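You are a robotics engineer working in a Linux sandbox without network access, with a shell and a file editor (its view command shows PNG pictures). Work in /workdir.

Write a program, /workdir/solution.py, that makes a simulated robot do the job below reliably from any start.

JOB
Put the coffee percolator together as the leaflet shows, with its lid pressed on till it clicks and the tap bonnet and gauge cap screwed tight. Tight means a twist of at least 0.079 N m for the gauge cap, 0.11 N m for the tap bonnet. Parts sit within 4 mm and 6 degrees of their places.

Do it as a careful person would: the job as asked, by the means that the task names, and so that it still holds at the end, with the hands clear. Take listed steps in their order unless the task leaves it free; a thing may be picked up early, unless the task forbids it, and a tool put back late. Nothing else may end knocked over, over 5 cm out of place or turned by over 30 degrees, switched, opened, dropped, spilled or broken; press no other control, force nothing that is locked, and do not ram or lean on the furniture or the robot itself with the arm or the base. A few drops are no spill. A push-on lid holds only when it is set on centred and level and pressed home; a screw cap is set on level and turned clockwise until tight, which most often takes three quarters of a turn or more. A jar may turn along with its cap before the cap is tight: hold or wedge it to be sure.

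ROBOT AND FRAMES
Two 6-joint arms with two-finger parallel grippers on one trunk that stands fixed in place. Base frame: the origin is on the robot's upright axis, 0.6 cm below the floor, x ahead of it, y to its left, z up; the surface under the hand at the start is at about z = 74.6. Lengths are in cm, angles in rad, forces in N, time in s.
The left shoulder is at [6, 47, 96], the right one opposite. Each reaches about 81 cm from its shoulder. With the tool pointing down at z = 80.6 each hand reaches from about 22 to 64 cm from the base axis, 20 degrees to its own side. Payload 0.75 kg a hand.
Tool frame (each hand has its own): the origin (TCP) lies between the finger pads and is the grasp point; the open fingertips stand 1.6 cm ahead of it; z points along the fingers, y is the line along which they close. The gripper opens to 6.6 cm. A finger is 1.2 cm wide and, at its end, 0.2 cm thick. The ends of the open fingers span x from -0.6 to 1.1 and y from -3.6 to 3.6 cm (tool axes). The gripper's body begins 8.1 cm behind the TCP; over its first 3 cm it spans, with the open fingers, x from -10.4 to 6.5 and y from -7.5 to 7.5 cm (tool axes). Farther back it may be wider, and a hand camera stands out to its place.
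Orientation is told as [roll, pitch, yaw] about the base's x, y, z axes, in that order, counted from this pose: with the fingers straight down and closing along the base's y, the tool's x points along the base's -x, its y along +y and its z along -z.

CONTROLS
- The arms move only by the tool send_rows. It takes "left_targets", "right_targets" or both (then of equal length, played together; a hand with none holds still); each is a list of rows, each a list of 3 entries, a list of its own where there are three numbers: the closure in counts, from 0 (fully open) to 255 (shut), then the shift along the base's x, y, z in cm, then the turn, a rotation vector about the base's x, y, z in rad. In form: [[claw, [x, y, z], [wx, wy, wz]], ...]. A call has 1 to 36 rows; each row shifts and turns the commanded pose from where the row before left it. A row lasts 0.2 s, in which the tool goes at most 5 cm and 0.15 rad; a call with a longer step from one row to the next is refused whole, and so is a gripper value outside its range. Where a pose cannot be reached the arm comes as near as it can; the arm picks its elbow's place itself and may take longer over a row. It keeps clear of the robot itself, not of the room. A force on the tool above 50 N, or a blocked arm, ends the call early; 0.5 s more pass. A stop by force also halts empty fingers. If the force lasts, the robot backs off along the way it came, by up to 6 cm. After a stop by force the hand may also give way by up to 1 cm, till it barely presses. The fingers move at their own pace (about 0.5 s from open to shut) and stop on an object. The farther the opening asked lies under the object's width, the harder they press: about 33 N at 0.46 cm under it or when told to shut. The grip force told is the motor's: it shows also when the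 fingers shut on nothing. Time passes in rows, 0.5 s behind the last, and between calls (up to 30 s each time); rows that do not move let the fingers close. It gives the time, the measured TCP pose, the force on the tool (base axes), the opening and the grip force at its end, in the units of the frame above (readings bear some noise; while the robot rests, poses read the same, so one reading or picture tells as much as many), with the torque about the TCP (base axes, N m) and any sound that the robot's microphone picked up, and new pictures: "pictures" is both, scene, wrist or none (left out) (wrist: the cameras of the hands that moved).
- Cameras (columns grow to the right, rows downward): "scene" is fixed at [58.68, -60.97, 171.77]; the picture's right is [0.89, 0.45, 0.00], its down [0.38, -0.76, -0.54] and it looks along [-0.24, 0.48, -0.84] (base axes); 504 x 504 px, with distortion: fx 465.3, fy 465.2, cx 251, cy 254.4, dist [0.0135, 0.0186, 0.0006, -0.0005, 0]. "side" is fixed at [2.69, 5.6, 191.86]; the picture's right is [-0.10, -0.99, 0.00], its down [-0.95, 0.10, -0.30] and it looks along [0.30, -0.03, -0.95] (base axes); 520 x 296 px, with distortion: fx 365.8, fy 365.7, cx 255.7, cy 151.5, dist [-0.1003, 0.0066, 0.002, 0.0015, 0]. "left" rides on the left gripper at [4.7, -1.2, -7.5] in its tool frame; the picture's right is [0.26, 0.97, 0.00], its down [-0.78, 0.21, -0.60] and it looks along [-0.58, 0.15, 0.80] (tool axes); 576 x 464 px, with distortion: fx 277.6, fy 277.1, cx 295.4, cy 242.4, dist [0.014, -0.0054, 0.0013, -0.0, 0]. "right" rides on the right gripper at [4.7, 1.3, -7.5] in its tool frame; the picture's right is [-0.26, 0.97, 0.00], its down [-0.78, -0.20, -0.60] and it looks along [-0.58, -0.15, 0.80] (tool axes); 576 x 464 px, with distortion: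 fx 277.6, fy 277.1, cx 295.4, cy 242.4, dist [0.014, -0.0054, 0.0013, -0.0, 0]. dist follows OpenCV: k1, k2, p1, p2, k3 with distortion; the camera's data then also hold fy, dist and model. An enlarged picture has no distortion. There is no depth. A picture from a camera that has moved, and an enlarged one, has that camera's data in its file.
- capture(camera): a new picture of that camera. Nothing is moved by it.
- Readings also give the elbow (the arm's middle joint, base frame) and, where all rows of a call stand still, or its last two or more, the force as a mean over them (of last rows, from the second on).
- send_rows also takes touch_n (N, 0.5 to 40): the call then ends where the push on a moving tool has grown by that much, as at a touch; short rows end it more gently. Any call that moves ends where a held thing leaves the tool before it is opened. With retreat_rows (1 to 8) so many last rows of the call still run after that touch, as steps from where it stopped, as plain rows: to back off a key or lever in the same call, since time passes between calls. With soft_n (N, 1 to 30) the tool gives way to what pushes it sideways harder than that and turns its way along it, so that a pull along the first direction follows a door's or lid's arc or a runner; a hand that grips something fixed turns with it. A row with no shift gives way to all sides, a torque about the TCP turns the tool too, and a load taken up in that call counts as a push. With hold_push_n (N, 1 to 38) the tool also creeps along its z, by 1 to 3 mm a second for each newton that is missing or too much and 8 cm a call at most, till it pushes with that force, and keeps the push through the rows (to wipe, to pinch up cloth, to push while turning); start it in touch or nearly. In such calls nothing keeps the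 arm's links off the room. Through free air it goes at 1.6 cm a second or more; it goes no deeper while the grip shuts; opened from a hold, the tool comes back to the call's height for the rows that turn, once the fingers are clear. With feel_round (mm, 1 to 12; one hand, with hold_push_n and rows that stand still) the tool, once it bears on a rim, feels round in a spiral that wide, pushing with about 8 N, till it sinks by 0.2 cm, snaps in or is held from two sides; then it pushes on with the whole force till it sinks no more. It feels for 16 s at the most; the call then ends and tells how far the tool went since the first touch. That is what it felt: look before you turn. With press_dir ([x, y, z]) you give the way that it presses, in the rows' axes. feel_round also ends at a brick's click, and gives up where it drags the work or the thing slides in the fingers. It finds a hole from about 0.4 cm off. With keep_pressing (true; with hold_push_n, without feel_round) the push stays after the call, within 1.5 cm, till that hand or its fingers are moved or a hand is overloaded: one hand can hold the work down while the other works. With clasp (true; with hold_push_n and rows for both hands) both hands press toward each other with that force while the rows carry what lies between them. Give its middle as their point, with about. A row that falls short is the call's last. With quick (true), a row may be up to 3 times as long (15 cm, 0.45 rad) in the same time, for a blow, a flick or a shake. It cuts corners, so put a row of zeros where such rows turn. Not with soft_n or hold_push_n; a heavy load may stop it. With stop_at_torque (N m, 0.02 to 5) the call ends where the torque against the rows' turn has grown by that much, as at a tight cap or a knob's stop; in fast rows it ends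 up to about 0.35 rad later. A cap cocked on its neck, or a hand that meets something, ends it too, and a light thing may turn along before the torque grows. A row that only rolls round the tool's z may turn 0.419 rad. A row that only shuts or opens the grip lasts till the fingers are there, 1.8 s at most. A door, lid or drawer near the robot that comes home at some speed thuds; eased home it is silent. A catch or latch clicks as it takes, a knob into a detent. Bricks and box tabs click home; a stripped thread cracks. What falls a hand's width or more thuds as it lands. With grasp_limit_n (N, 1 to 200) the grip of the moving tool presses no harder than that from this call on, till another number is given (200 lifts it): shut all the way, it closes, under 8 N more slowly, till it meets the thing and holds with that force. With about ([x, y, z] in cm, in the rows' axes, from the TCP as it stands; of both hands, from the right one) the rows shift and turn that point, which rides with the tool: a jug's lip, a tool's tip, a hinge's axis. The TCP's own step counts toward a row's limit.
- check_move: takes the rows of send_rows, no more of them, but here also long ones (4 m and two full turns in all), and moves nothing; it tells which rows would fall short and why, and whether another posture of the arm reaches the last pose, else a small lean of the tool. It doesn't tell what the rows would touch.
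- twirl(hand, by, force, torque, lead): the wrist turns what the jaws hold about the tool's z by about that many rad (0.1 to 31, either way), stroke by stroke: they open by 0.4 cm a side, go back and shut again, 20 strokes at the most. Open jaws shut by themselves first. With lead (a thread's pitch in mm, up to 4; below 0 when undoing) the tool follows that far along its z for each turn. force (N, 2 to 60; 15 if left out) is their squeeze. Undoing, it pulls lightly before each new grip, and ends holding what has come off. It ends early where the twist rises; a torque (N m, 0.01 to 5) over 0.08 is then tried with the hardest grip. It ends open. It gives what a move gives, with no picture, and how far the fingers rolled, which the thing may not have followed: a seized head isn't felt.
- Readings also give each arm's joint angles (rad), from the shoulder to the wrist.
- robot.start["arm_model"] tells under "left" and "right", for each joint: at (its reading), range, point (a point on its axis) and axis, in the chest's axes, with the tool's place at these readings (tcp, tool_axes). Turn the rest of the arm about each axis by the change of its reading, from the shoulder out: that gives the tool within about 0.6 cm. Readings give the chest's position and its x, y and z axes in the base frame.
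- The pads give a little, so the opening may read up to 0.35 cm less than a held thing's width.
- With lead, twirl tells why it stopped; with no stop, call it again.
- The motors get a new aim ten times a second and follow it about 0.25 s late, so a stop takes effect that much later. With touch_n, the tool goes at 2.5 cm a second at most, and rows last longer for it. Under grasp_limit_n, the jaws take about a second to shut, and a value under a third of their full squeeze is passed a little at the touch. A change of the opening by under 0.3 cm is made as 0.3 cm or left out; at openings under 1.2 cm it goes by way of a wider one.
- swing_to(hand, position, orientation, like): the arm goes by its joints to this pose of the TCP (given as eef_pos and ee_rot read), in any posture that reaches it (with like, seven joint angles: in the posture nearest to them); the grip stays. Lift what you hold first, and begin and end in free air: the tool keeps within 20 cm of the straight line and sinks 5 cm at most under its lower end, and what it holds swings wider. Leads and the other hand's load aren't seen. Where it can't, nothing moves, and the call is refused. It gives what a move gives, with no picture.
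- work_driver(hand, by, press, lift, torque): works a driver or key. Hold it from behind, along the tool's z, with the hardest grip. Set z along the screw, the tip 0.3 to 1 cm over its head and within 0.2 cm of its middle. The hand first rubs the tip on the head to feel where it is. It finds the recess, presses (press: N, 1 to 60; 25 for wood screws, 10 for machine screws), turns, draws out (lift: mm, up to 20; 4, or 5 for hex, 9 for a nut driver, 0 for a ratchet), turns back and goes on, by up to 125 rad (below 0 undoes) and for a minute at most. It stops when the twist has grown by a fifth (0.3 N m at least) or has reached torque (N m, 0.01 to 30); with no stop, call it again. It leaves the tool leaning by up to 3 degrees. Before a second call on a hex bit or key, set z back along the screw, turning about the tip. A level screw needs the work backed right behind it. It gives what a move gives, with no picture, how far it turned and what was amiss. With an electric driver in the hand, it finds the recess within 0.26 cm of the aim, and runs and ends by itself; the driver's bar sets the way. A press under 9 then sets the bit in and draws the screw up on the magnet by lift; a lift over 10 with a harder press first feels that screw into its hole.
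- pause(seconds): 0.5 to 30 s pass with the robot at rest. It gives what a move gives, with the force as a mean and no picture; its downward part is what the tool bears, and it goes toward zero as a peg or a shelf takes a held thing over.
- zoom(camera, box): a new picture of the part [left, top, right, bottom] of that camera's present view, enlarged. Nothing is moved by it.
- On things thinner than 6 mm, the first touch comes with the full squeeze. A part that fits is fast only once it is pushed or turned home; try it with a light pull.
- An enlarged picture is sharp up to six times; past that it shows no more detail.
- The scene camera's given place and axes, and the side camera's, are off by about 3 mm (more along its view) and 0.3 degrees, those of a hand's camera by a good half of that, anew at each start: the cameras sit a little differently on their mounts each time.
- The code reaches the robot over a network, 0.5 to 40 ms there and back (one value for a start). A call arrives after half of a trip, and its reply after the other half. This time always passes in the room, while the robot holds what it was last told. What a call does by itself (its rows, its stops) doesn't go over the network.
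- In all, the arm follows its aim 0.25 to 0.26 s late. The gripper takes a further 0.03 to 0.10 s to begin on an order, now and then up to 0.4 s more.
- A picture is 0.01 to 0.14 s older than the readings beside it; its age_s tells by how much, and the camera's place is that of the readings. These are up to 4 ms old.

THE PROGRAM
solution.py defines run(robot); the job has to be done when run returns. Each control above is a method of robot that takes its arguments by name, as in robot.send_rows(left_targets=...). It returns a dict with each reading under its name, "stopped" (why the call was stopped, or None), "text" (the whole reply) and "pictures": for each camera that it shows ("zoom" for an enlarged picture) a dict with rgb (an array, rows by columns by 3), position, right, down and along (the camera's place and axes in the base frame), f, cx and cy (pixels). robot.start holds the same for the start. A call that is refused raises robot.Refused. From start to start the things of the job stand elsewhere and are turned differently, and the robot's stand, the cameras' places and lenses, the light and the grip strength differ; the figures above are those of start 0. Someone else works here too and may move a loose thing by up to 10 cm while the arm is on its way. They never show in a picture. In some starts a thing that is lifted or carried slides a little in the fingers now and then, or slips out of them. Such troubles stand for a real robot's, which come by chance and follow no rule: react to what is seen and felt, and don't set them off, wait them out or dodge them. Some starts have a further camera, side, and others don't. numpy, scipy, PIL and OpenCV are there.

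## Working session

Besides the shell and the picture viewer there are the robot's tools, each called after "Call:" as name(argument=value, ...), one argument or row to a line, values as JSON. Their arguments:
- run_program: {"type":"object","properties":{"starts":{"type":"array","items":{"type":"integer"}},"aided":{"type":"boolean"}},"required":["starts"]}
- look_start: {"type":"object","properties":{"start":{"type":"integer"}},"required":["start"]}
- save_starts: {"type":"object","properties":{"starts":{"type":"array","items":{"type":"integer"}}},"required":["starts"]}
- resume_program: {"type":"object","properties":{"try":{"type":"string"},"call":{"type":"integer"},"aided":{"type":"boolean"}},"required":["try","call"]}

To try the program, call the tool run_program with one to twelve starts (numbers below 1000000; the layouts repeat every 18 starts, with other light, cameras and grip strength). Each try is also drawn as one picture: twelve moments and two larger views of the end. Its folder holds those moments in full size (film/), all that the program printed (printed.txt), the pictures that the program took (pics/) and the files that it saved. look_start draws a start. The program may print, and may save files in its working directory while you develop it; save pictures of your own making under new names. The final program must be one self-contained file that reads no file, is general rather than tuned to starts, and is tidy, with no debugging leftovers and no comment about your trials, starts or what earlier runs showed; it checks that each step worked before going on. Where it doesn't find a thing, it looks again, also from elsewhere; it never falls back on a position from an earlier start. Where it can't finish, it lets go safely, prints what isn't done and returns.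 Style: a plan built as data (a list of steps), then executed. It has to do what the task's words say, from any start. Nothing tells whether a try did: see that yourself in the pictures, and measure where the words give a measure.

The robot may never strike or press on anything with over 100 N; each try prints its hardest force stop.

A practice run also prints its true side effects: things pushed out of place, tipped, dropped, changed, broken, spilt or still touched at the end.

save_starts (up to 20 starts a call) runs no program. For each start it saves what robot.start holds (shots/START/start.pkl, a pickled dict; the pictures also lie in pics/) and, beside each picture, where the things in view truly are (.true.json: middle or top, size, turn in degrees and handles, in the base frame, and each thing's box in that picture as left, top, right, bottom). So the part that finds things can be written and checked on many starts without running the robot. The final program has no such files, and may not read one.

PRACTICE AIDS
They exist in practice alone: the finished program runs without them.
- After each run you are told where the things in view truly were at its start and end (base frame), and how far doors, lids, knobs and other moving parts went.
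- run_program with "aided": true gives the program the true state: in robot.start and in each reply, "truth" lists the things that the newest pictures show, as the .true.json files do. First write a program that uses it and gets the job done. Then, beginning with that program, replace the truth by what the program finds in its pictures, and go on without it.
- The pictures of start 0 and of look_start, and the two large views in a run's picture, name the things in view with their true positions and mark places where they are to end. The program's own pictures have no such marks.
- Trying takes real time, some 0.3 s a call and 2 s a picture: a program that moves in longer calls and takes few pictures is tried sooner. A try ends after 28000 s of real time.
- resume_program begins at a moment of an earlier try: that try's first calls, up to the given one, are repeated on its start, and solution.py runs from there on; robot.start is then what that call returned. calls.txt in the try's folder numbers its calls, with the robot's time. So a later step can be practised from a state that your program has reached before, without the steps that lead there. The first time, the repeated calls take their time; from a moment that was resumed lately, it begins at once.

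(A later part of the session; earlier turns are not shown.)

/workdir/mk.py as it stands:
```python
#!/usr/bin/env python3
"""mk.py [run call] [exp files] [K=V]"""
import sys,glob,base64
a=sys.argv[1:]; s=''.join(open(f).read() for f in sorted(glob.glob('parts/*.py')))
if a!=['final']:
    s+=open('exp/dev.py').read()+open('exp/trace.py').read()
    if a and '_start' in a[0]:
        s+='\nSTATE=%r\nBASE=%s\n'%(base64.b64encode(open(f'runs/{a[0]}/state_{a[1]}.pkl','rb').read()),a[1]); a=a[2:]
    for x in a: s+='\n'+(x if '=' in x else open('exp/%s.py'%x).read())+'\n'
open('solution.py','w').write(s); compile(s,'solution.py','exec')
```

```bash
cd /workdir; grep -n "max(length - 1" parts/b_arm.py; grep -n "FIND stem spring\|FIND coffee basket\|#9[0-4] \|#11[5-9] \|#12[0-9] " runs/039_start48/out.txt | cut -c1-190; ls runs/039_start48/fit_09*
```

```text
179:        for first in range(0, max(length - 1, 1), MAX_ROWS - rest - 1):
6:  FIND coffee basket 0.37 at [46.89 30.06 76.16] tilt 0 off [-0.41 -0.04 -0.34] next 0.11
14:  FIND stem spring 0.31 at [37.81 36.36 74.86] tilt 0 off [-0.39  0.16 -0.44] next 0.25
71:    #91 fit take_hold stem spring share 0.55 n 91 d [-0.07 -0.09  0.01] turn [0. 0. 0.]
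73:  #92 state trouble
76:  FIND coffee basket 0.36 at [39.39 28.99 76.2 ] tilt 0 off [-0.41 -0.01 -0.3 ] next 0.14
83:  FIND stem spring 0.33 at [37.99 36.17 75.04] tilt 0 off [-0.21 -0.03 -0.26] next 0.20
85:    #121 fit measure_seat pump stem share 0.50 n 338 d [ 0.14 -0.1  -0.14] turn [0. 0. 0.]
86:    #124 fit take_hold stem spring share 0.52 n 111 d [-0.24  0.1  -0.  ] turn [0. 0. 0.]
87:    #125 settle tol 0.350 in 1: [ 0.01 -0.02 -0.04]
88:    #126 fit take_hold stem spring share 0.52 n 221 d [-0.24  0.1  -0.02] turn [0. 0. 0.]
runs/039_start48/fit_091_spring.jpg
```

```bash
cd /workdir && cat d; timeout 570 ./d 2>&1 | tail -40 | cut -c1-200
```

```text
#!/bin/bash
export OMP_NUM_THREADS=1 OPENBLAS_NUM_THREADS=1; (python3 dry.py 0 8 $@ > v/d0.txt 2>&1 & python3 dry.py 9 17 $@ > v/d1.txt 2>&1; wait); cat v/d0.txt v/d1.txt | tr -s ' ' | cut -c1-170
0 0 ok cpu 42 pot [40. 0.] -116 tap in 6 drops 0 picks 10 bonnR12
1 0 ok cpu 47 pot [40. 1.] -118 tap in 5 drops 0 picks 11
2 0 ok cpu 94 pot [29. -6.] -104 tap in 5 drops 0 picks 12
3 0 ok cpu 41 pot [39. -0.] -112 tap in 6 drops 0 picks 10 bonnR14
4 0 ok cpu 50 pot [53. -3.] -138 tap in 6 drops 0 picks 10
5 0 ok cpu 41 pot [43. -2.] -135 tap in 4 drops 0 picks 10
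6 0 ok cpu 48 pot [45. -5.] -84 tap in 12 drops 0 picks 10 bonnR10
7 0 ok cpu 85 pot [37. 3.] -92 tap in 16 drops 0 picks 11 bonnR8
8 0 ok cpu 45 pot [42. 1.] -111 tap in 6 drops 0 picks 11
9 0 ok cpu 48 pot [42. 2.] -146 tap in 4 drops 0 picks 10
10 0 ok cpu 61 pot [49. -9.] -147 tap in 6 drops 0 picks 11
 HIT robot's stand left fetch/pu/pick_up/take_hold/settle -0.21
11 0 ok cpu 48 pot [46. -5.] 170 tap in 0 drops 0 picks 10 bonnR7
12 0 ok cpu 54 pot [43. 2.] -127 tap in -3 drops 0 picks 11
13 0 ok cpu 44 pot [42. -2.] -78 tap in 13 drops 0 picks 10 bonnR7
14 0 ok cpu 60 pot [41. 1.] -134 tap in 5 drops 0 picks 11
 HIT surroundings right engage/line_up/glance_at_seat/sight_seat/look_round/go/go -0.44
15 0 ok cpu 47 pot [42. 1.] -132 tap in -2 drops 0 picks 10 bonnR8
16 0 ok cpu 59 pot [43. -0.] -123 tap in 9 drops 0 picks 11
17 0 ok cpu 73 pot [41. 0.] -173 tap in -3 drops 0 picks 11 sealL7
```

```bash
cd /workdir && cat dry.py
```

```text
"""dry.py first last [seed] [p_drop] : the program on ideal kinematics"""
from off import *
import json,traceback,builtins
def layout(n):
    T={}
    for f in glob.glob(f'shots/{n}/pics/*.true.json'):
        d=json.load(open(f))
        for t in (d['things'] if isinstance(d,dict) else d): T.setdefault(t['name']+('' if t['name']!='leaflet' else 'LR'[t['centre'][1]<0]),t)
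    return T

import off
G=off.__dict__
class Refused(Exception): pass
class World: pass
Wd=World()
class Robot:
    Refused=Refused
    def __init__(s,n): s.start=pickle.load(open(f'shots/{n}/start.pkl','rb'))
def true_of(shape):
    if shape is LIDDED_POT: shape=POT
    if shape in Wd.on: return Thing(shape,true_of(POT).pose@Wd.on[shape])
    if Wd.held and Wd.held[1] is shape: return Thing(shape,Wd.held[0].pose@Wd.held[2])
    return Wd.things[shape]
def scatter(shop,shape,at,sd,keep=False):
    for k in range(999):
        rests=[r for r in shape.rests if r.steady and not (shape is STEM and not r.tilt)]
        spot=np.r_[at[:2]+Wd.rng.normal(size=2)*(sd+k*.02),shop.table]
        t=resting(shape,rests[Wd.rng.integers(len(rests))],spot,Wd.rng.uniform(0,7)); t.pose=t.pose@frame(axes=about(Z,Wd.rng.uniform(0,7)))
        if keep: t=Thing(shape,shifted(Wd.things[shape].pose,(spot-at)*[1,1,0]))
        oth=shop.fixtures()+[o for s,o in Wd.things.items() if s is not shape]
        loc=carry(inverse(shop.bench.pose),spot[None])[0]
        if loc[0]>2 and abs(loc[1])<58 and (loc[0]<27 or abs(loc[1])<16) and distance_to(oth,outline_points(t)).min()>.05 and min(norm((o.place-spot)[:2])-min(o.shape.radius,8) for o in oth[2:])>0 and min(t.distance(outline_points(o)).min() for o in oth[2:])>0.05: break
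    Wd.things[shape]=t
class Dry(Workshop):
    def send(s,changes,rest,**o):
        Wd.calls+=1; Wd.time+=.5+.2*(rest+len(next(iter(changes.values())))); who=[f.name for f in traceback.extract_stack()]
        for arm,ch in changes.items():
            qs=arm.motors+np.array(ch)
            if s.bench is not None:
                hs=Wd.held[1] if Wd.held and Wd.held[0] is arm else None
                if hs and OPEN*(1-arm.claw/255)>arm.opening+.3:
                    t=true_of(hs); Wd.held=None; seat=SEAT.get(hs)
                    if seat and norm((t.place-carry(true_of(POT).pose,seat.x*X[None])[0])[:2])<.6 and t.place[2]>s.table+4: Wd.on[hs]=frame((seat.x,0,seat.home))
                    else: t.pose[2,3]+=s.table-outline_points(t)[:,2].min(); Wd.things[hs]=t
                    hs=None
                if not hs:
                    arm.opening=OPEN*(1-arm.claw/255)
                    if arm.claw==255:
                        pad=carry(arm.pose,PAD[None])[0]
                        d,sh,g=min(((norm(carry(true_of(sh).pose,np.array([p]))[0]-pad),sh,g) for sh in ORDER_OF_SEARCH for g in sh.grips+sh.spare_grips for p in [g.place,sh.height*Z-g.place][:1+sh.reversible]),key=lambda x:x[0])
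                        if d<1: Wd.held=(arm,sh,inverse(arm.pose)@true_of(sh).pose); Wd.things.pop(sh,0); Wd.on.pop(sh,0); arm.opening=g.width-.15; hs=sh
                if hs not in (None,POT) and 'go' in who and len(qs)>4 and Wd.rng.random()<Wd.p and Wd.drops<3:
                    k=Wd.rng.integers(len(qs)); qs=qs[:k+1]; drop=True
                else: drop=False
                qq=np.concatenate([np.linspace(a,b,4)[1:] for a,b in zip(np.r_[arm.motors[None],qs],qs)])
                for t in s.fixtures()+[true_of(sh) for sh in ORDER_OF_SEARCH if sh is not hs]:
                    c=clearance(arm,qq,s.riding_points(arm) if 'go' in who else hand_points(arm,arm.opening),[t]).min()
                    if c<(.3 if 'tour' in who else -.16): Wd.hits.setdefault((t.shape.name,arm.side,'/'.join(w for w in who[4:-1] if w not in ('play','swing','glide','put_on','travel','urge'))),round(c,2))
                arm.motors=arm.command=qs[-1]; arm.slack=np.zeros(6); arm.twist=1; arm.squeeze=30*bool(hs)
                if drop:
                    at=true_of(hs).middle; Wd.held=None; scatter(s,hs,at,4); arm.opening=0; Wd.drops+=1; raise Trouble('DROP %s'%true_of(hs).middle[:2].round())
        if 'press_home' in who: s.has_clicked=True
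        stopped=None
        if 'stop_at_torque' in o: Wd.rolls+=1; stopped=Wd.rolls%7==0
        return dict(stopped=stopped,text='')
    def go(s,arm,pose):
        try: super().go(arm,pose)
        except Trouble as e:
            if 'DROP' not in str(e) and not Wd.nw:
                Wd.nw=1; pts=s.riding_points(arm)
                for q in (arm.joints,arm.solve(pose)): builtins.print('     NOWAY',[f.name for f in traceback.extract_stack()][-4:-1],arm.forward(q)[:3,3],q,min((round(float(clearance(arm,q,pts,[t])),2),t.shape.name) for t in s.obstacles()),arm.load and arm.load.shape.name)
                pickle.dump((arm.side,arm.joints,arm.solve(pose),pts,[(t.shape.name,t.pose) for t in s.obstacles()],s.table),open('v/noway_%d.pkl'%Wd.n,'wb'))
            raise
    def look(s,arm,points=None,margin=0):
        Wd.calls+=1; Wd.pics+=1; c=arm.pose@arm.mount
        return View(arm,dict(rgb=np.zeros((464,576,3),np.uint8),position=c[:3,3],right=c[:3,0],down=c[:3,1],along=c[:3,2],**arm.lens))
    def survey(s,doubted=None):
        s.bench=Wd.bench
        class V(dict):
            def __missing__(s,k): return s
        sw=s.swing; s.swing=lambda *a,**k:(sw(*a,**k),V())[1]; G['View'],v=(lambda *a:0),View
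        try: s.tour()
        finally: G['View']=v; del s.swing
        s.things={sh:Thing(sh,t.pose.copy()) for sh,t in Wd.things.items() if sh not in s.fitted}
def dry_fit(thing,views,leeway,others=()):
    t=true_of(thing.shape); n=sum(x.weights.sum() for x in sightings(thing,views,others,thing.place,np.zeros((1,6))))
    if norm(t.middle-thing.middle)>1.2: return Fit(thing)
    return Fit(Thing(thing.shape,shifted(thing.pose,(t.middle-thing.middle)*[1,1,leeway.shifts[2]>.05])),2*thing.shape.sure*n/max(n,25*len(views)),n)
G['fit']=dry_fit; G['has_its_colour']=lambda *a:True; G['best_spin']=lambda t,*a:t; G['DEAD_BAND']=np.zeros(6)
_pu=pick_up
def pu(shop,plan): Wd.costs.append('%s%s%.0f'%(plan.thing.shape.name.split()[-1][:4],plan.arm.side[0].upper(),plan.cost)); _pu(shop,plan)
G['pick_up']=pu
SEAT={p[2].part:p[2] for p in PLAN if len(p)>2}
def dry(n,seed=0,p=0,sd=0):
    T=layout(n); W=true_things(T); z=W[POT].place[2]
    if HOLDER not in W: W[HOLDER]=Thing(HOLDER,frame([*W[TUBE].place[:2],z]))
    k=[k for k in T if 'leaf' in k]
    if k: sg=1 if k[0][-1]=='L' else -1; B=frame([*T[k[0]]['centre'][:2],z],about(Z,(T[k[0]]['yaw']+90*sg)*DEG))@frame((-37,-37*sg,0))
    else: B=frame(W[POT].place-31*X)
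    Wd.__dict__.update(things=W,on={},held=None,bench=Thing(BENCH,B),calls=0,costs=[],nw=0,n=n,pics=0,time=0,hits={},rolls=0,p=p,drops=0,rng=np.random.default_rng(seed*100+n))
    W[BONNET].pose=W[BONNET].pose@frame(axes=about(Z,Wd.rng.uniform(0,7)))
    shop=Dry(Robot(n)); t0=time.time(); out=[]
    if sd:
        shop.bench=Wd.bench
        for sh in SEAT:
            if sh is not TUBE and Wd.rng.random()<.3: scatter(shop,sh,W[sh].middle,sd,True)
        shop.bench=None
    G['print']=lambda m:out.append(m); G['Workshop']=lambda r:shop
    PLAN[0]=(PLAN[0][0],Dry.survey)
    run(None)
    print(n,seed,'FAIL' if out[-1].startswith('Not') else 'ok','cpu %.0f'%(time.time()-t0),'pot',true_of(POT).place[:2].round(),round(bearing(true_of(POT).pose[:3,0])/DEG),'tap in %.0f'%carry(inverse(B)@true_of(POT).pose,TAP_X*X[None])[0,0],'drops',Wd.drops,'picks',len(Wd.costs),*[c for c in Wd.costs if c[-2].isdigit() or c[-1] in '789'],flush=True)
    for m in dict.fromkeys(out):
        if m.startswith('Trouble') and ('DROP' not in m or out[-1].startswith('Not')): print('    ',m[24:])
    for k,v in Wd.hits.items(): print('     HIT',*k,v)
    if out[-1].startswith('Not'):
        pickle.dump((Wd.bench.pose,{s.name:t.pose for s,t in Wd.things.items()},{s.name:p for s,p in Wd.on.items()}),open(f'v/fail_{n}_{seed}.pkl','wb'))
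    return shop
BY={s.name:s for s in ORDER_OF_SEARCH}
def failed(n,seed=0):
    B,T,O=pickle.load(open(f'v/fail_{n}_{seed}.pkl','rb')); s=Dry(Robot(n)); s.bench=Thing(BENCH,B); s.things={BY[k]:Thing(BY[k],p) for k,p in T.items()}; s.fitted={BY[k]:p for k,p in O.items()}; return s
def top(shop,k=4.5):
    im=np.full((int(62*k),int(130*k),3),255,np.uint8)
    for t in [shop.bench]+shop.obstacles():
        c=(255,0,0) if t.shape in (SEAL,SPRING,CAP,BONNET,TUBE,STEM) else (0,0,0) if t.shape in ORDER_OF_SEARCH else (150,150,220)
        for p in outline_points(t): cv2.circle(im,(int((65-p[1])*k),int((75-p[0])*k)),1,c,-1)
    return im
if __name__=='__main__':
    a=[eval(x) for x in sys.argv[1:]]
    for n in range(a[0],a[1]+1): dry(n,*a[2:])
```

```bash
cd /workdir && cat exp/dev.py | head -60; ./mk.py && rm -rf /tmp/parts_040 && cp -r parts /tmp/parts_040; df -h /workdir | tail -1; du -sh runs
```

```text
import pickle, time, os
np.set_printoptions(linewidth=200, suppress=True, precision=2)
class Logged:
    def __init__(s, robot):
        s._r = robot; s.start = robot.start; s.Refused = robot.Refused; s.log = []; s.base = 0; s.f = open('log.pkl', 'wb'); s.note('start', {}, robot.start)
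    def note(s, name, k, r):
        pickle.dump((name, k, r), s.f); s.f.flush(); s.log.append((name, None, {'truth': r.get('truth')}))
    def __getattr__(s, name):
        def f(**k):
            r = getattr(s._r, name)(**k); s.note(name, k, r)
            t = [l for l in r['text'].split('\n') if not l.startswith(('left_', 'right_', 'chest', 'time', 'stops so')) and 'allow a turn' not in l and 'of its own' not in l and l.strip()]
            if t and name not in ('capture', 'zoom'): print('   #%d' % s.n, name, ' / '.join(t)[:260])
            return r
        return f
    @property
    def n(s): return s.base + len(s.log) - 1
    def save(s): s.f.close()
def zoom_on(robot, cam, p, half):
    C = robot.start['pictures'][cam]; H, W = C['rgb'].shape[:2]
    d = carry(inverse(camera_pose(C)), np.array([p]))[0]; q = d[:2] / d[2] * C['f'] + [C['cx'], C['cy']]
    k = max(W / 12, half * C['f'] / d[2] * W / H)
    return robot.zoom(camera=cam, box=[int(q[0] - k), int(q[1] - k * H / W), int(q[0] + k), int(q[1] + k * H / W)])
def true_things(T):
    out = {}
    for sh in (POT, STEM, SPRING, BASKET, SPREADER, LID, SEAL, BONNET, TUBE, CAP, HOLDER):
        t = T.get(sh.name)
        if not t: continue
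        c = np.array(t['centre']); R = about(Z, (t['yaw'] - 90) * DEG)
        if t['tilt'] > 45: R = about(Z, t['yaw'] * DEG) @ about(Y, t['tilt'] * DEG)
        p = c - R[:, 2] * sh.height / 2
        if sh is POT: p = p - R[:, 0] * 5.13
        out[sh] = Thing(sh, frame(p, R))
    return out
TOUR0=[(26,56,104,-50,20),(36,52,106,-10,0),(40,50,108,-90,0),(30,46,116,-40,25),(22,40,98,10,15),(34,38,106,0,-15),(42,34,108,-80,10),(38,30,106,85,-10),(36,26,106,40,0),(22,24,104,0,0),(36,14,100,-50,48),(43,13,106,-35,26),(30,8,104,0,10),(24,10,104,-85,5)]
def tour_pose0(arm,v):
    s=1 if arm.side=='left' else -1
    return frame([v[0],s*v[1],v[2]],about(Z,s*v[3]*DEG)@about(Y,-v[4]*DEG)@FINGERS_DOWN)
def drawn(v, things, others=(), crop=None, size=400):
    im = v.rgb.copy(); S = [Sighting(t, v, [o for o in list(others) + list(things) if o is not t], t.place, np.eye(6)) for t in things]
    P = np.concatenate([s.pixels for s in S]) if S else np.zeros((0, 2))
    if crop and len(P): c = (P.max(0) + P.min(0)) / 2; h = max((P.max(0) - P.min(0)).max() / 2 * crop, 25)
    else: c = v.size / 2; h = v.size.max() / 2
    k = size / (2 * h); A = np.array([[k, 0, size / 2 - k * c[0]], [0, k, size / 2 - k * c[1]]])
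    im[(cv2.morphologyEx(v.free, cv2.MORPH_GRADIENT, np.ones((2, 2))) > 0)] = (0, 120, 255)
    im = cv2.warpAffine(im, A, (size, size), flags=cv2.INTER_CUBIC)
    for s, col in zip(S, [(255, 0, 0), (255, 255, 0), (255, 0, 255)] * 9):
        for p in s.pixels @ A[:, :2].T + A[:, 2]: cv2.circle(im, tuple((p * 16).round().astype(int)), 17, col, -1, cv2.LINE_AA, 4)
    return im
/dev/vda        252G   17G   65G  21% /
15G	runs
```

Call:
run_program(
  starts=[46,43,180,181,182,183,184,185,186,187,188,189],
  aided=false,
)

```text
start 46: the program ran to its end; ended at 1601 s after 792 calls; force stops 0; side effects: none; picture: runs/040_start46/film.png
truly, at the start (base frame, cm): percolator pot middle [55.9, -5.8, 83.7], turned -87.0 degrees; pump stem middle [33.6, 15.4, 80.5], turned 180.0 degrees; stem spring middle [31.7, 2.7, 74.8], turned 43.0 degrees; coffee basket middle [47.1, 12.9, 76.0], turned -91.0 degrees; water spreader middle [40.3, 32.8, 74.4], turned 131.0 degrees; gauge tube middle [49.8, -49.5, 79.4], turned -85.0 degrees; tap seal middle [34.7, -5.8, 74.8], turned 92.0 degrees; percolator lid middle [46.2, -30.1, 76.0], turned 92.0 degrees; gauge cap middle [39.5, -42.7, 74.8], turned -13.0 degrees; tap bonnet middle [32.6, -26.0, 75.5], turned -165.0 degrees; leaflet middle [64.0, 31.2, 87.0], turned -88.0 degrees
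truly, at the end (base frame, cm): percolator pot middle [45.0, -9.7, 83.7], turned -52.0 degrees; pump stem middle [49.1, -6.5, 86.5], turned 165.0 degrees; coffee basket middle [49.2, -6.5, 88.7], turned -150.0 degrees; water spreader middle [49.2, -6.5, 91.6], turned -149.0 degrees; gauge tube middle [39.7, -13.9, 86.9], turned 179.0 degrees; tap seal middle [35.3, -17.3, 82.5], turned 63.0 degrees; percolator lid middle [49.1, -6.6, 95.2], turned -127.0 degrees; gauge cap middle [39.6, -13.9, 91.4], turned -173.0 degrees; tap bonnet middle [35.2, -17.3, 84.4], turned -172.0 degrees; stand mixer plug middle [36.7, 87.1, 98.7], turned 92.0 degrees; tube holder middle [49.8, -49.5, 75.2], turned -85.0 degrees; stand mixer cord middle [41.8, 84.4, 92.5]
truly, parts that move: stand mixer head turns from 0 (shut) to 50 (open) degrees: -0 at the start, -0 to -0 on the way, -0 at the end; stand mixer beater turns from 0 (shut) to 180 (open) degrees: 0 at the start, 0 to 0 on the way, 0 at the end

start 43: the program ran to its end; ended at 1404 s after 679 calls; force stops 0; side effects: none; picture: runs/040_start43/film.png
truly, at the start (base frame, cm): percolator pot middle [47.2, -12.0, 83.0], turned -92.0 degrees; pump stem middle [28.5, 3.6, 79.8], turned 134.0 degrees; stem spring middle [45.3, 23.3, 74.1], turned 123.0 degrees; coffee basket middle [40.8, 6.7, 75.3], turned -88.0 degrees; water spreader middle [34.2, 19.8, 73.7], turned -9.0 degrees; gauge tube middle [33.7, -54.7, 78.7], turned -63.0 degrees; tap seal middle [28.8, -8.5, 74.1], turned -22.0 degrees; percolator lid middle [38.8, -36.3, 75.3], turned 90.0 degrees; gauge cap middle [25.9, -35.7, 74.1], turned 26.0 degrees; tap bonnet middle [26.9, -17.5, 74.8], turned 130.0 degrees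; leaflet middle [57.8, 23.9, 86.3], turned -90.0 degrees
truly, at the end (base frame, cm): percolator pot middle [42.9, -9.4, 83.0], turned -34.0 degrees; pump stem middle [45.8, -5.2, 85.8], turned 123.0 degrees; coffee basket middle [45.8, -5.1, 88.0], turned -78.0 degrees; water spreader middle [45.8, -5.1, 90.9], turned 93.0 degrees; gauge tube middle [39.1, -15.1, 86.2], turned -98.0 degrees; tap seal middle [36.1, -19.8, 81.8], turned -59.0 degrees; percolator lid middle [45.8, -5.2, 94.6], turned -123.0 degrees; gauge cap middle [39.1, -15.1, 90.8], turned -113.0 degrees; tap bonnet middle [36.1, -19.7, 83.8], turned 147.0 degrees; tube holder middle [33.7, -54.7, 74.5], turned -63.0 degrees; stand mixer middle [61.2, 73.1, 101.7], turned 90.0 degrees; stand mixer head middle [60.2, 73.1, 119.1], turned to -0.0 degrees (shut 0.0, open 50.0); leaflet middle [58.4, -49.9, 86.3], turned 90.0 degrees
truly, parts that move: stand mixer head turns from 0 (shut) to 50 (open) degrees: -0 at the start, -0 to -0 on the way, -0 at the end

start 180: the program ran to its end; ended at 2033 s after 867 calls; force stops 0; side effects: none; picture: runs/040_start180/film.png
truly, at the start (base frame, cm): percolator pot middle [49.8, -0.7, 84.6], turned -96.0 degrees; pump stem middle [35.6, 30.5, 81.4], turned -108.0 degrees; stem spring middle [29.3, 10.7, 75.7], turned 29.0 degrees; coffee basket middle [44.0, 19.8, 76.9], turned -177.0 degrees; water spreader middle [46.3, 34.0, 75.3], turned 74.0 degrees; gauge tube middle [48.0, -38.4, 80.3], turned -93.0 degrees; tap seal middle [38.3, -42.0, 75.7], turned 46.0 degrees; percolator lid middle [43.1, -22.9, 76.9], turned 88.0 degrees; gauge cap middle [43.0, -47.7, 75.7], turned 136.0 degrees; tap bonnet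 middle [33.1, -36.0, 76.4], turned -12.0 degrees; tube holder middle [48.0, -38.4, 76.1], turned -93.0 degrees
truly, at the end (base frame, cm): percolator pot middle [39.7, -5.6, 84.6], turned -34.0 degrees; pump stem middle [42.6, -1.3, 87.4], turned 121.0 degrees; coffee basket middle [42.7, -1.4, 89.6], turned -119.0 degrees; water spreader middle [42.6, -1.4, 92.5], turned -76.0 degrees; gauge tube middle [35.9, -11.4, 87.8], turned 99.0 degrees; percolator lid middle [42.6, -1.4, 96.1], turned -124.0 degrees; gauge cap middle [54.4, -19.4, 76.0], turned -131.0 degrees; tap bonnet middle [32.9, -15.9, 85.3], turned -153.0 degrees; tube holder middle [48.0, -38.5, 76.1], turned -93.0 degrees
FAILED at step 9

start 181: the program ran to its end; ended at 1733 s after 797 calls; force stops 0; side effects: none; picture: runs/040_start181/film.png
truly, at the start (base frame, cm): percolator pot middle [53.0, -0.1, 83.5], turned -98.0 degrees; pump stem middle [30.9, 33.9, 80.3], turned 62.0 degrees; coffee basket middle [41.7, 22.1, 75.8], turned -99.0 degrees; water spreader middle [39.6, 45.8, 74.2], turned -153.0 degrees; gauge tube middle [49.3, -40.3, 79.2], turned -97.0 degrees; tap seal middle [34.0, -40.5, 74.6], turned -123.0 degrees; percolator lid middle [39.8, -24.3, 75.8], turned 89.0 degrees; gauge cap middle [43.9, -49.5, 74.6], turned 82.0 degrees; tap bonnet middle [40.1, -41.2, 75.3], turned -23.0 degrees; leaflet middle [64.3, 36.2, 86.8], turned -90.0 degrees
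truly, at the end (base frame, cm): percolator pot middle [39.7, -6.9, 83.5], turned -42.0 degrees; pump stem middle [43.1, -3.2, 86.3], turned 155.0 degrees; coffee basket middle [43.1, -3.2, 88.5], turned 10.0 degrees; water spreader middle [43.1, -3.2, 91.4], turned -47.0 degrees; gauge tube middle [35.1, -12.0, 86.7], turned -64.0 degrees; tap seal middle [31.4, -16.1, 82.3], turned -93.0 degrees; percolator lid middle [43.1, -3.1, 95.0], turned -43.0 degrees; gauge cap middle [35.1, -12.0, 91.2], turned 9.0 degrees; tap bonnet middle [31.4, -16.1, 84.2], turned -161.0 degrees; tube holder middle [49.3, -40.3, 75.0], turned -97.0 degrees
truly, parts that move: stand mixer head turns from 0 (shut) to 50 (open) degrees: -0 at the start, -0 to -0 on the way, -0 at the end

start 182: the program ran to its end; ended at 1598 s after 760 calls; force stops 0; side effects: none; picture: runs/040_start182/film.png
truly, at the start (base frame, cm): percolator pot middle [49.1, -5.3, 84.1], turned 86.0 degrees; pump stem middle [28.7, 19.0, 80.9], turned 144.0 degrees; stem spring middle [31.3, 7.2, 75.2], turned -128.0 degrees; coffee basket middle [39.9, 13.3, 76.4], turned -93.0 degrees; water spreader middle [35.7, 36.8, 74.8], turned 31.0 degrees; gauge tube middle [41.5, -43.8, 79.8], turned -93.0 degrees; tap seal middle [26.1, 7.0, 75.2], turned 140.0 degrees; percolator lid middle [33.9, -29.5, 76.4], turned 91.0 degrees; gauge cap middle [34.0, -45.6, 75.2], turned -57.0 degrees; tap bonnet middle [33.8, -52.4, 75.9], turned 180.0 degrees; leaflet middle [56.1, -41.0, 87.4], turned 89.0 degrees; tube holder middle [41.5, -43.8, 75.6], turned -93.0 degrees; leaflet middle [57.7, 32.9, 87.4], turned -91.0 degrees; brass cross middle [67.1, -15.0, 77.2], turned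 89.0 degrees
truly, at the end (base frame, cm): percolator pot middle [27.7, -12.0, 84.1], turned -171.0 degrees; pump stem middle [28.5, -17.1, 86.9], turned -118.0 degrees; coffee basket middle [28.5, -17.0, 89.1], turned 94.0 degrees; water spreader middle [28.5, -17.0, 92.0], turned -7.0 degrees; gauge tube middle [26.6, -5.2, 87.3], turned 51.0 degrees; tap seal middle [25.6, 0.1, 82.9], turned 169.0 degrees; percolator lid middle [28.5, -17.1, 95.6], turned -170.0 degrees; gauge cap middle [26.6, -5.3, 91.8], turned 103.0 degrees; tap bonnet middle [25.7, 0.2, 84.8], turned 9.0 degrees; tube holder middle [41.7, -43.7, 75.6], turned -93.0 degrees; stand mixer plug middle [33.5, 90.2, 99.1], turned 89.0 degrees; leaflet middle [56.1, -41.0, 87.4], turned 89.0 degrees; stand mixer cord middle [38.4, 87.3, 92.9]
truly, parts that move: stand mixer head turns from 0 (shut) to 50 (open) degrees: -0 at the start, -0 to -0 on the way, -0 at the end; stand mixer beater turns from 0 (shut) to 180 (open) degrees: 0 at the start, 0 to 0 on the way, 0 at the end

start 183: the program ran to its end; ended at 1385 s after 670 calls; force stops 0; side effects: none; picture: runs/040_start183/film.png
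truly, at the start (base frame, cm): percolator pot middle [53.0, 0.0, 84.8], turned -92.0 degrees; pump stem middle [34.0, 33.2, 81.6], turned -170.0 degrees; stem spring middle [35.2, 22.6, 75.9], turned 110.0 degrees; coffee basket middle [45.3, 23.0, 77.1], turned -66.0 degrees; water spreader middle [41.1, 45.1, 75.5], turned -15.0 degrees; gauge tube middle [45.3, -40.6, 80.5], turned -105.0 degrees; tap seal middle [42.5, -46.9, 75.9], turned 112.0 degrees; percolator lid middle [42.7, -24.3, 77.1], turned 87.0 degrees; gauge cap middle [33.0, -39.6, 75.9], turned 97.0 degrees; tap bonnet middle [28.9, -27.6, 76.6], turned -128.0 degrees; tube holder middle [45.3, -40.6, 76.3], turned -105.0 degrees; leaflet middle [65.2, 35.3, 88.1], turned -93.0 degrees
truly, at the end (base frame, cm): percolator pot middle [39.2, -6.4, 84.8], turned -40.0 degrees; pump stem middle [42.5, -2.5, 87.6], turned 63.0 degrees; stem spring middle [42.5, -2.6, 86.4], turned 23.0 degrees; coffee basket middle [42.5, -2.6, 89.8], turned -36.0 degrees; water spreader middle [42.5, -2.6, 92.7], turned 135.0 degrees; gauge tube middle [34.8, -11.7, 88.0], turned 59.0 degrees; percolator lid middle [42.5, -2.5, 96.3], turned -130.0 degrees; gauge cap middle [34.8, -11.7, 92.5], turned -167.0 degrees; tap bonnet middle [31.3, -15.9, 85.5], turned 20.0 degrees; tube holder middle [45.3, -40.6, 76.3], turned -105.0 degrees

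start 184: the program ran to its end; ended at 1720 s after 799 calls; force stops 0; side effects: none; picture: runs/040_start184/film.png
truly, at the start (base frame, cm): percolator pot middle [58.2, 6.0, 84.2], turned 92.0 degrees; pump stem middle [34.4, 24.1, 81.0], turned 119.0 degrees; stem spring middle [40.3, 16.1, 75.3], turned 173.0 degrees; coffee basket middle [47.0, 27.5, 76.5], turned 178.0 degrees; water spreader middle [41.3, 47.8, 74.9], turned 99.0 degrees; gauge tube middle [51.0, -30.4, 79.9], turned -83.0 degrees; tap seal middle [39.6, 3.8, 75.3], turned -34.0 degrees; percolator lid middle [43.1, -17.4, 76.5], turned 98.0 degrees; gauge cap middle [50.7, -41.3, 75.3], turned 14.0 degrees; tap bonnet middle [39.8, -3.9, 76.0], turned 171.0 degrees; leaflet middle [66.1, 42.5, 87.5], turned -85.0 degrees
truly, at the end (base frame, cm): percolator pot middle [36.4, 3.0, 84.2], turned 1.0 degrees; pump stem middle [36.4, 8.2, 87.0], turned 62.0 degrees; coffee basket middle [36.4, 8.2, 89.1], turned -128.0 degrees; water spreader middle [36.4, 8.2, 92.1], turned -133.0 degrees; gauge tube middle [36.5, -3.8, 87.4], turned -34.0 degrees; tap seal middle [36.7, -9.3, 83.0], turned 47.0 degrees; percolator lid middle [36.4, 8.2, 95.7], turned -70.0 degrees; gauge cap middle [36.6, -3.8, 91.9], turned 144.0 degrees; tap bonnet middle [36.7, -9.3, 84.9], turned -104.0 degrees

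start 185: the program ran to its end; ended at 1383 s after 671 calls; force stops 0; side effects: none; picture: runs/040_start185/film.png
truly, at the start (base frame, cm): percolator pot middle [52.4, 5.1, 84.4], turned -85.0 degrees; pump stem middle [34.0, -2.9, 81.2], turned -136.0 degrees; stem spring middle [28.2, 20.2, 75.5], turned 165.0 degrees; coffee basket middle [38.8, 23.1, 76.7], turned -1.0 degrees; water spreader middle [37.2, 39.5, 75.1], turned 163.0 degrees; gauge tube middle [47.9, -38.7, 80.1], turned -106.0 degrees; tap seal middle [32.7, -39.1, 75.5], turned 40.0 degrees; percolator lid middle [44.5, -22.0, 76.7], turned 91.0 degrees; gauge cap middle [47.2, -45.2, 75.5], turned 156.0 degrees; tap bonnet middle [31.3, -21.4, 76.2], turned -55.0 degrees; tube holder middle [47.9, -38.7, 75.9], turned -106.0 degrees
truly, at the end (base frame, cm): percolator pot middle [39.2, -3.7, 84.4], turned -28.0 degrees; pump stem middle [41.7, 0.9, 87.2], turned 178.0 degrees; coffee basket middle [41.6, 0.8, 89.3], turned 87.0 degrees; water spreader middle [41.6, 0.8, 92.3], turned -94.0 degrees; gauge tube middle [35.9, -9.7, 87.6], turned 51.0 degrees; tap seal middle [33.3, -14.5, 83.2], turned -74.0 degrees; percolator lid middle [41.6, 0.9, 95.9], turned 48.0 degrees; gauge cap middle [35.9, -9.7, 92.1], turned -85.0 degrees; tap bonnet middle [33.3, -14.5, 85.1], turned -15.0 degrees; tube holder middle [47.9, -38.7, 75.9], turned -106.0 degrees

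start 186: the program ran to its end; ended at 1405 s after 702 calls; force stops 0; side effects: none; picture: runs/040_start186/film.png
truly, at the start (base frame, cm): percolator pot middle [56.0, -11.4, 84.0], turned -84.0 degrees; pump stem middle [40.0, 7.7, 80.7], turned -63.0 degrees; stem spring middle [37.6, 15.5, 75.1], turned 114.0 degrees; coffee basket middle [51.6, 10.6, 76.2], turned -82.0 degrees; water spreader middle [47.7, 26.6, 74.7], turned -39.0 degrees; gauge tube middle [57.4, -54.2, 79.7], turned -68.0 degrees; tap seal middle [38.7, -21.8, 75.1], turned 93.0 degrees; percolator lid middle [52.2, -33.9, 76.3], turned 93.0 degrees; gauge cap middle [43.8, -51.6, 75.1], turned -32.0 degrees; tap bonnet middle [39.7, -29.0, 75.8], turned 97.0 degrees; leaflet middle [69.7, 27.5, 87.2], turned -87.0 degrees
truly, at the end (base frame, cm): percolator pot middle [44.9, -9.5, 84.0], turned 1.0 degrees; pump stem middle [44.8, -4.3, 86.7], turned -36.0 degrees; coffee basket middle [44.8, -4.3, 88.9], turned -85.0 degrees; water spreader middle [44.8, -4.3, 91.9], turned -127.0 degrees; gauge tube middle [45.0, -16.3, 87.2], turned -129.0 degrees; percolator lid middle [44.8, -4.3, 95.5], turned 60.0 degrees; gauge cap middle [45.0, -16.3, 91.7], turned 86.0 degrees; tap bonnet middle [45.1, -21.8, 84.7], turned -179.0 degrees; stand mixer cord middle [47.3, 80.6, 92.8]
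truly, parts that move: stand mixer head turns from 0 (shut) to 50 (open) degrees: -0 at the start, -0 to -0 on the way, -0 at the end

start 187: the program ran to its end; ended at 1577 s after 767 calls; force stops 0; side effects: none; picture: runs/040_start187/film.png
truly, at the start (base frame, cm): percolator pot middle [47.2, -12.0, 83.0], turned -92.0 degrees; pump stem middle [28.5, 3.6, 79.8], turned 134.0 degrees; stem spring middle [45.3, 23.3, 74.1], turned 123.0 degrees; coffee basket middle [40.8, 6.7, 75.3], turned -88.0 degrees; water spreader middle [34.2, 19.8, 73.7], turned -9.0 degrees; gauge tube middle [33.7, -54.7, 78.7], turned -63.0 degrees; tap seal middle [28.8, -8.5, 74.1], turned -22.0 degrees; percolator lid middle [38.8, -36.3, 75.3], turned 90.0 degrees; gauge cap middle [25.9, -35.7, 74.1], turned 26.0 degrees; tap bonnet middle [26.9, -17.5, 74.8], turned 130.0 degrees; leaflet middle [57.8, 23.9, 86.3], turned -90.0 degrees; leaflet middle [58.4, -49.9, 86.3], turned 90.0 degrees; brass cross middle [69.2, -23.7, 76.1], turned 90.0 degrees; tube holder middle [33.7, -54.7, 74.5], turned -63.0 degrees
truly, at the end (base frame, cm): percolator pot middle [39.4, -4.2, 83.0], turned -15.0 degrees; pump stem middle [40.7, 0.7, 85.8], turned -171.0 degrees; stem spring middle [40.7, 0.8, 84.6], turned 47.0 degrees; coffee basket middle [40.8, 0.7, 88.0], turned -45.0 degrees; water spreader middle [40.8, 0.8, 90.9], turned 97.0 degrees; gauge tube middle [37.6, -10.8, 86.2], turned 58.0 degrees; tap seal middle [36.2, -16.2, 81.8], turned -116.0 degrees; percolator lid middle [40.7, 0.7, 94.6], turned -120.0 degrees; gauge cap middle [37.6, -10.9, 90.8], turned -149.0 degrees; tap bonnet middle [36.2, -16.2, 83.8], turned 166.0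 degrees; tube holder middle [33.9, -54.8, 74.5], turned -63.0 degrees; stand mixer middle [61.2, 73.1, 101.7], turned 90.0 degrees; leaflet middle [58.4, -49.9, 86.3], turned 90.0 degrees
truly, parts that move: stand mixer head turns from 0 (shut) to 50 (open) degrees: -0 at the start, -0 to -0 on the way, -0 at the end

start 188: the program ran to its end; ended at 1921 s after 873 calls; force stops 0; side effects: none; picture: runs/040_start188/film.png
truly, at the start (base frame, cm): percolator pot middle [54.6, -4.9, 84.6], turned -91.0 degrees; pump stem middle [35.2, 14.4, 81.3], turned -39.0 degrees; stem spring middle [33.7, -6.0, 75.7], turned -68.0 degrees; coffee basket middle [47.0, 16.1, 76.8], turned -69.0 degrees; water spreader middle [38.5, 34.0, 75.3], turned -131.0 degrees; gauge tube middle [44.9, -46.3, 80.3], turned -73.0 degrees; tap seal middle [38.8, -42.7, 75.7], turned -91.0 degrees; percolator lid middle [45.0, -26.9, 76.9], turned 89.0 degrees; gauge cap middle [30.7, -24.9, 75.7], turned -88.0 degrees; tap bonnet middle [36.7, -53.6, 76.4], turned -19.0 degrees; leaflet middle [64.5, 33.4, 87.8], turned -88.0 degrees
truly, at the end (base frame, cm): percolator pot middle [39.7, -8.9, 84.6], turned -31.0 degrees; pump stem middle [42.3, -4.4, 87.3], turned -47.0 degrees; coffee basket middle [42.3, -4.5, 89.5], turned -57.0 degrees; water spreader middle [42.3, -4.5, 92.5], turned 95.0 degrees; gauge tube middle [36.2, -14.7, 87.8], turned 157.0 degrees; percolator lid middle [42.3, -4.5, 96.1], turned -124.0 degrees; gauge cap middle [36.1, -14.7, 92.3], turned -156.0 degrees; tap bonnet middle [33.3, -19.4, 85.3], turned -40.0 degrees; tube holder middle [44.9, -46.3, 76.1], turned -73.0 degrees; stand mixer plug middle [37.9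, 89.6, 99.6], turned 92.0 degrees
truly, parts that move: stand mixer head turns from 0 (shut) to 50 (open) degrees: -0 at the start, -0 to -0 on the way, -0 at the end

start 189: the program ran to its end; ended at 1392 s after 646 calls; force stops 0; side effects: none; picture: runs/040_start189/film.png
truly, at the start (base frame, cm): percolator pot middle [46.0, 1.9, 83.6], turned -86.0 degrees; pump stem middle [27.3, 8.5, 80.3], turned -104.0 degrees; stem spring middle [43.8, 44.3, 74.7], turned 4.0 degrees; coffee basket middle [35.4, 20.6, 75.8], turned -99.0 degrees; water spreader middle [33.0, 34.6, 74.3], turned -80.0 degrees; gauge tube middle [38.1, -37.6, 79.3], turned -88.0 degrees; tap seal middle [29.5, -16.0, 74.7], turned 55.0 degrees; percolator lid middle [41.3, -21.7, 75.9], turned 94.0 degrees; gauge cap middle [30.1, -29.2, 74.7], turned 172.0 degrees; tap bonnet middle [30.0, -37.0, 75.4], turned -75.0 degrees; leaflet middle [57.1, 40.2, 86.8], turned -86.0 degrees
truly, at the end (base frame, cm): percolator pot middle [38.4, -2.2, 83.6], turned -54.0 degrees; pump stem middle [42.6, 0.7, 86.3], turned 167.0 degrees; stem spring middle [42.6, 0.8, 85.2], turned -99.0 degrees; water spreader middle [42.7, 0.7, 91.5], turned 52.0 degrees; gauge tube middle [32.9, -6.2, 86.8], turned 83.0 degrees; tap seal middle [28.4, -9.4, 82.3], turned 111.0 degrees; percolator lid middle [42.6, 0.8, 95.1], turned -174.0 degrees; gauge cap middle [32.9, -6.2, 91.3], turned 23.0 degrees; tap bonnet middle [28.4, -9.4, 84.3], turned 36.0 degrees; tube holder middle [38.2, -37.7, 75.1], turned -88.0 degrees
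truly, parts that move: stand mixer head turns from 0 (shut) to 50 (open) degrees: -0 at the start, -0 to -0 on the way, -0 at the end
```

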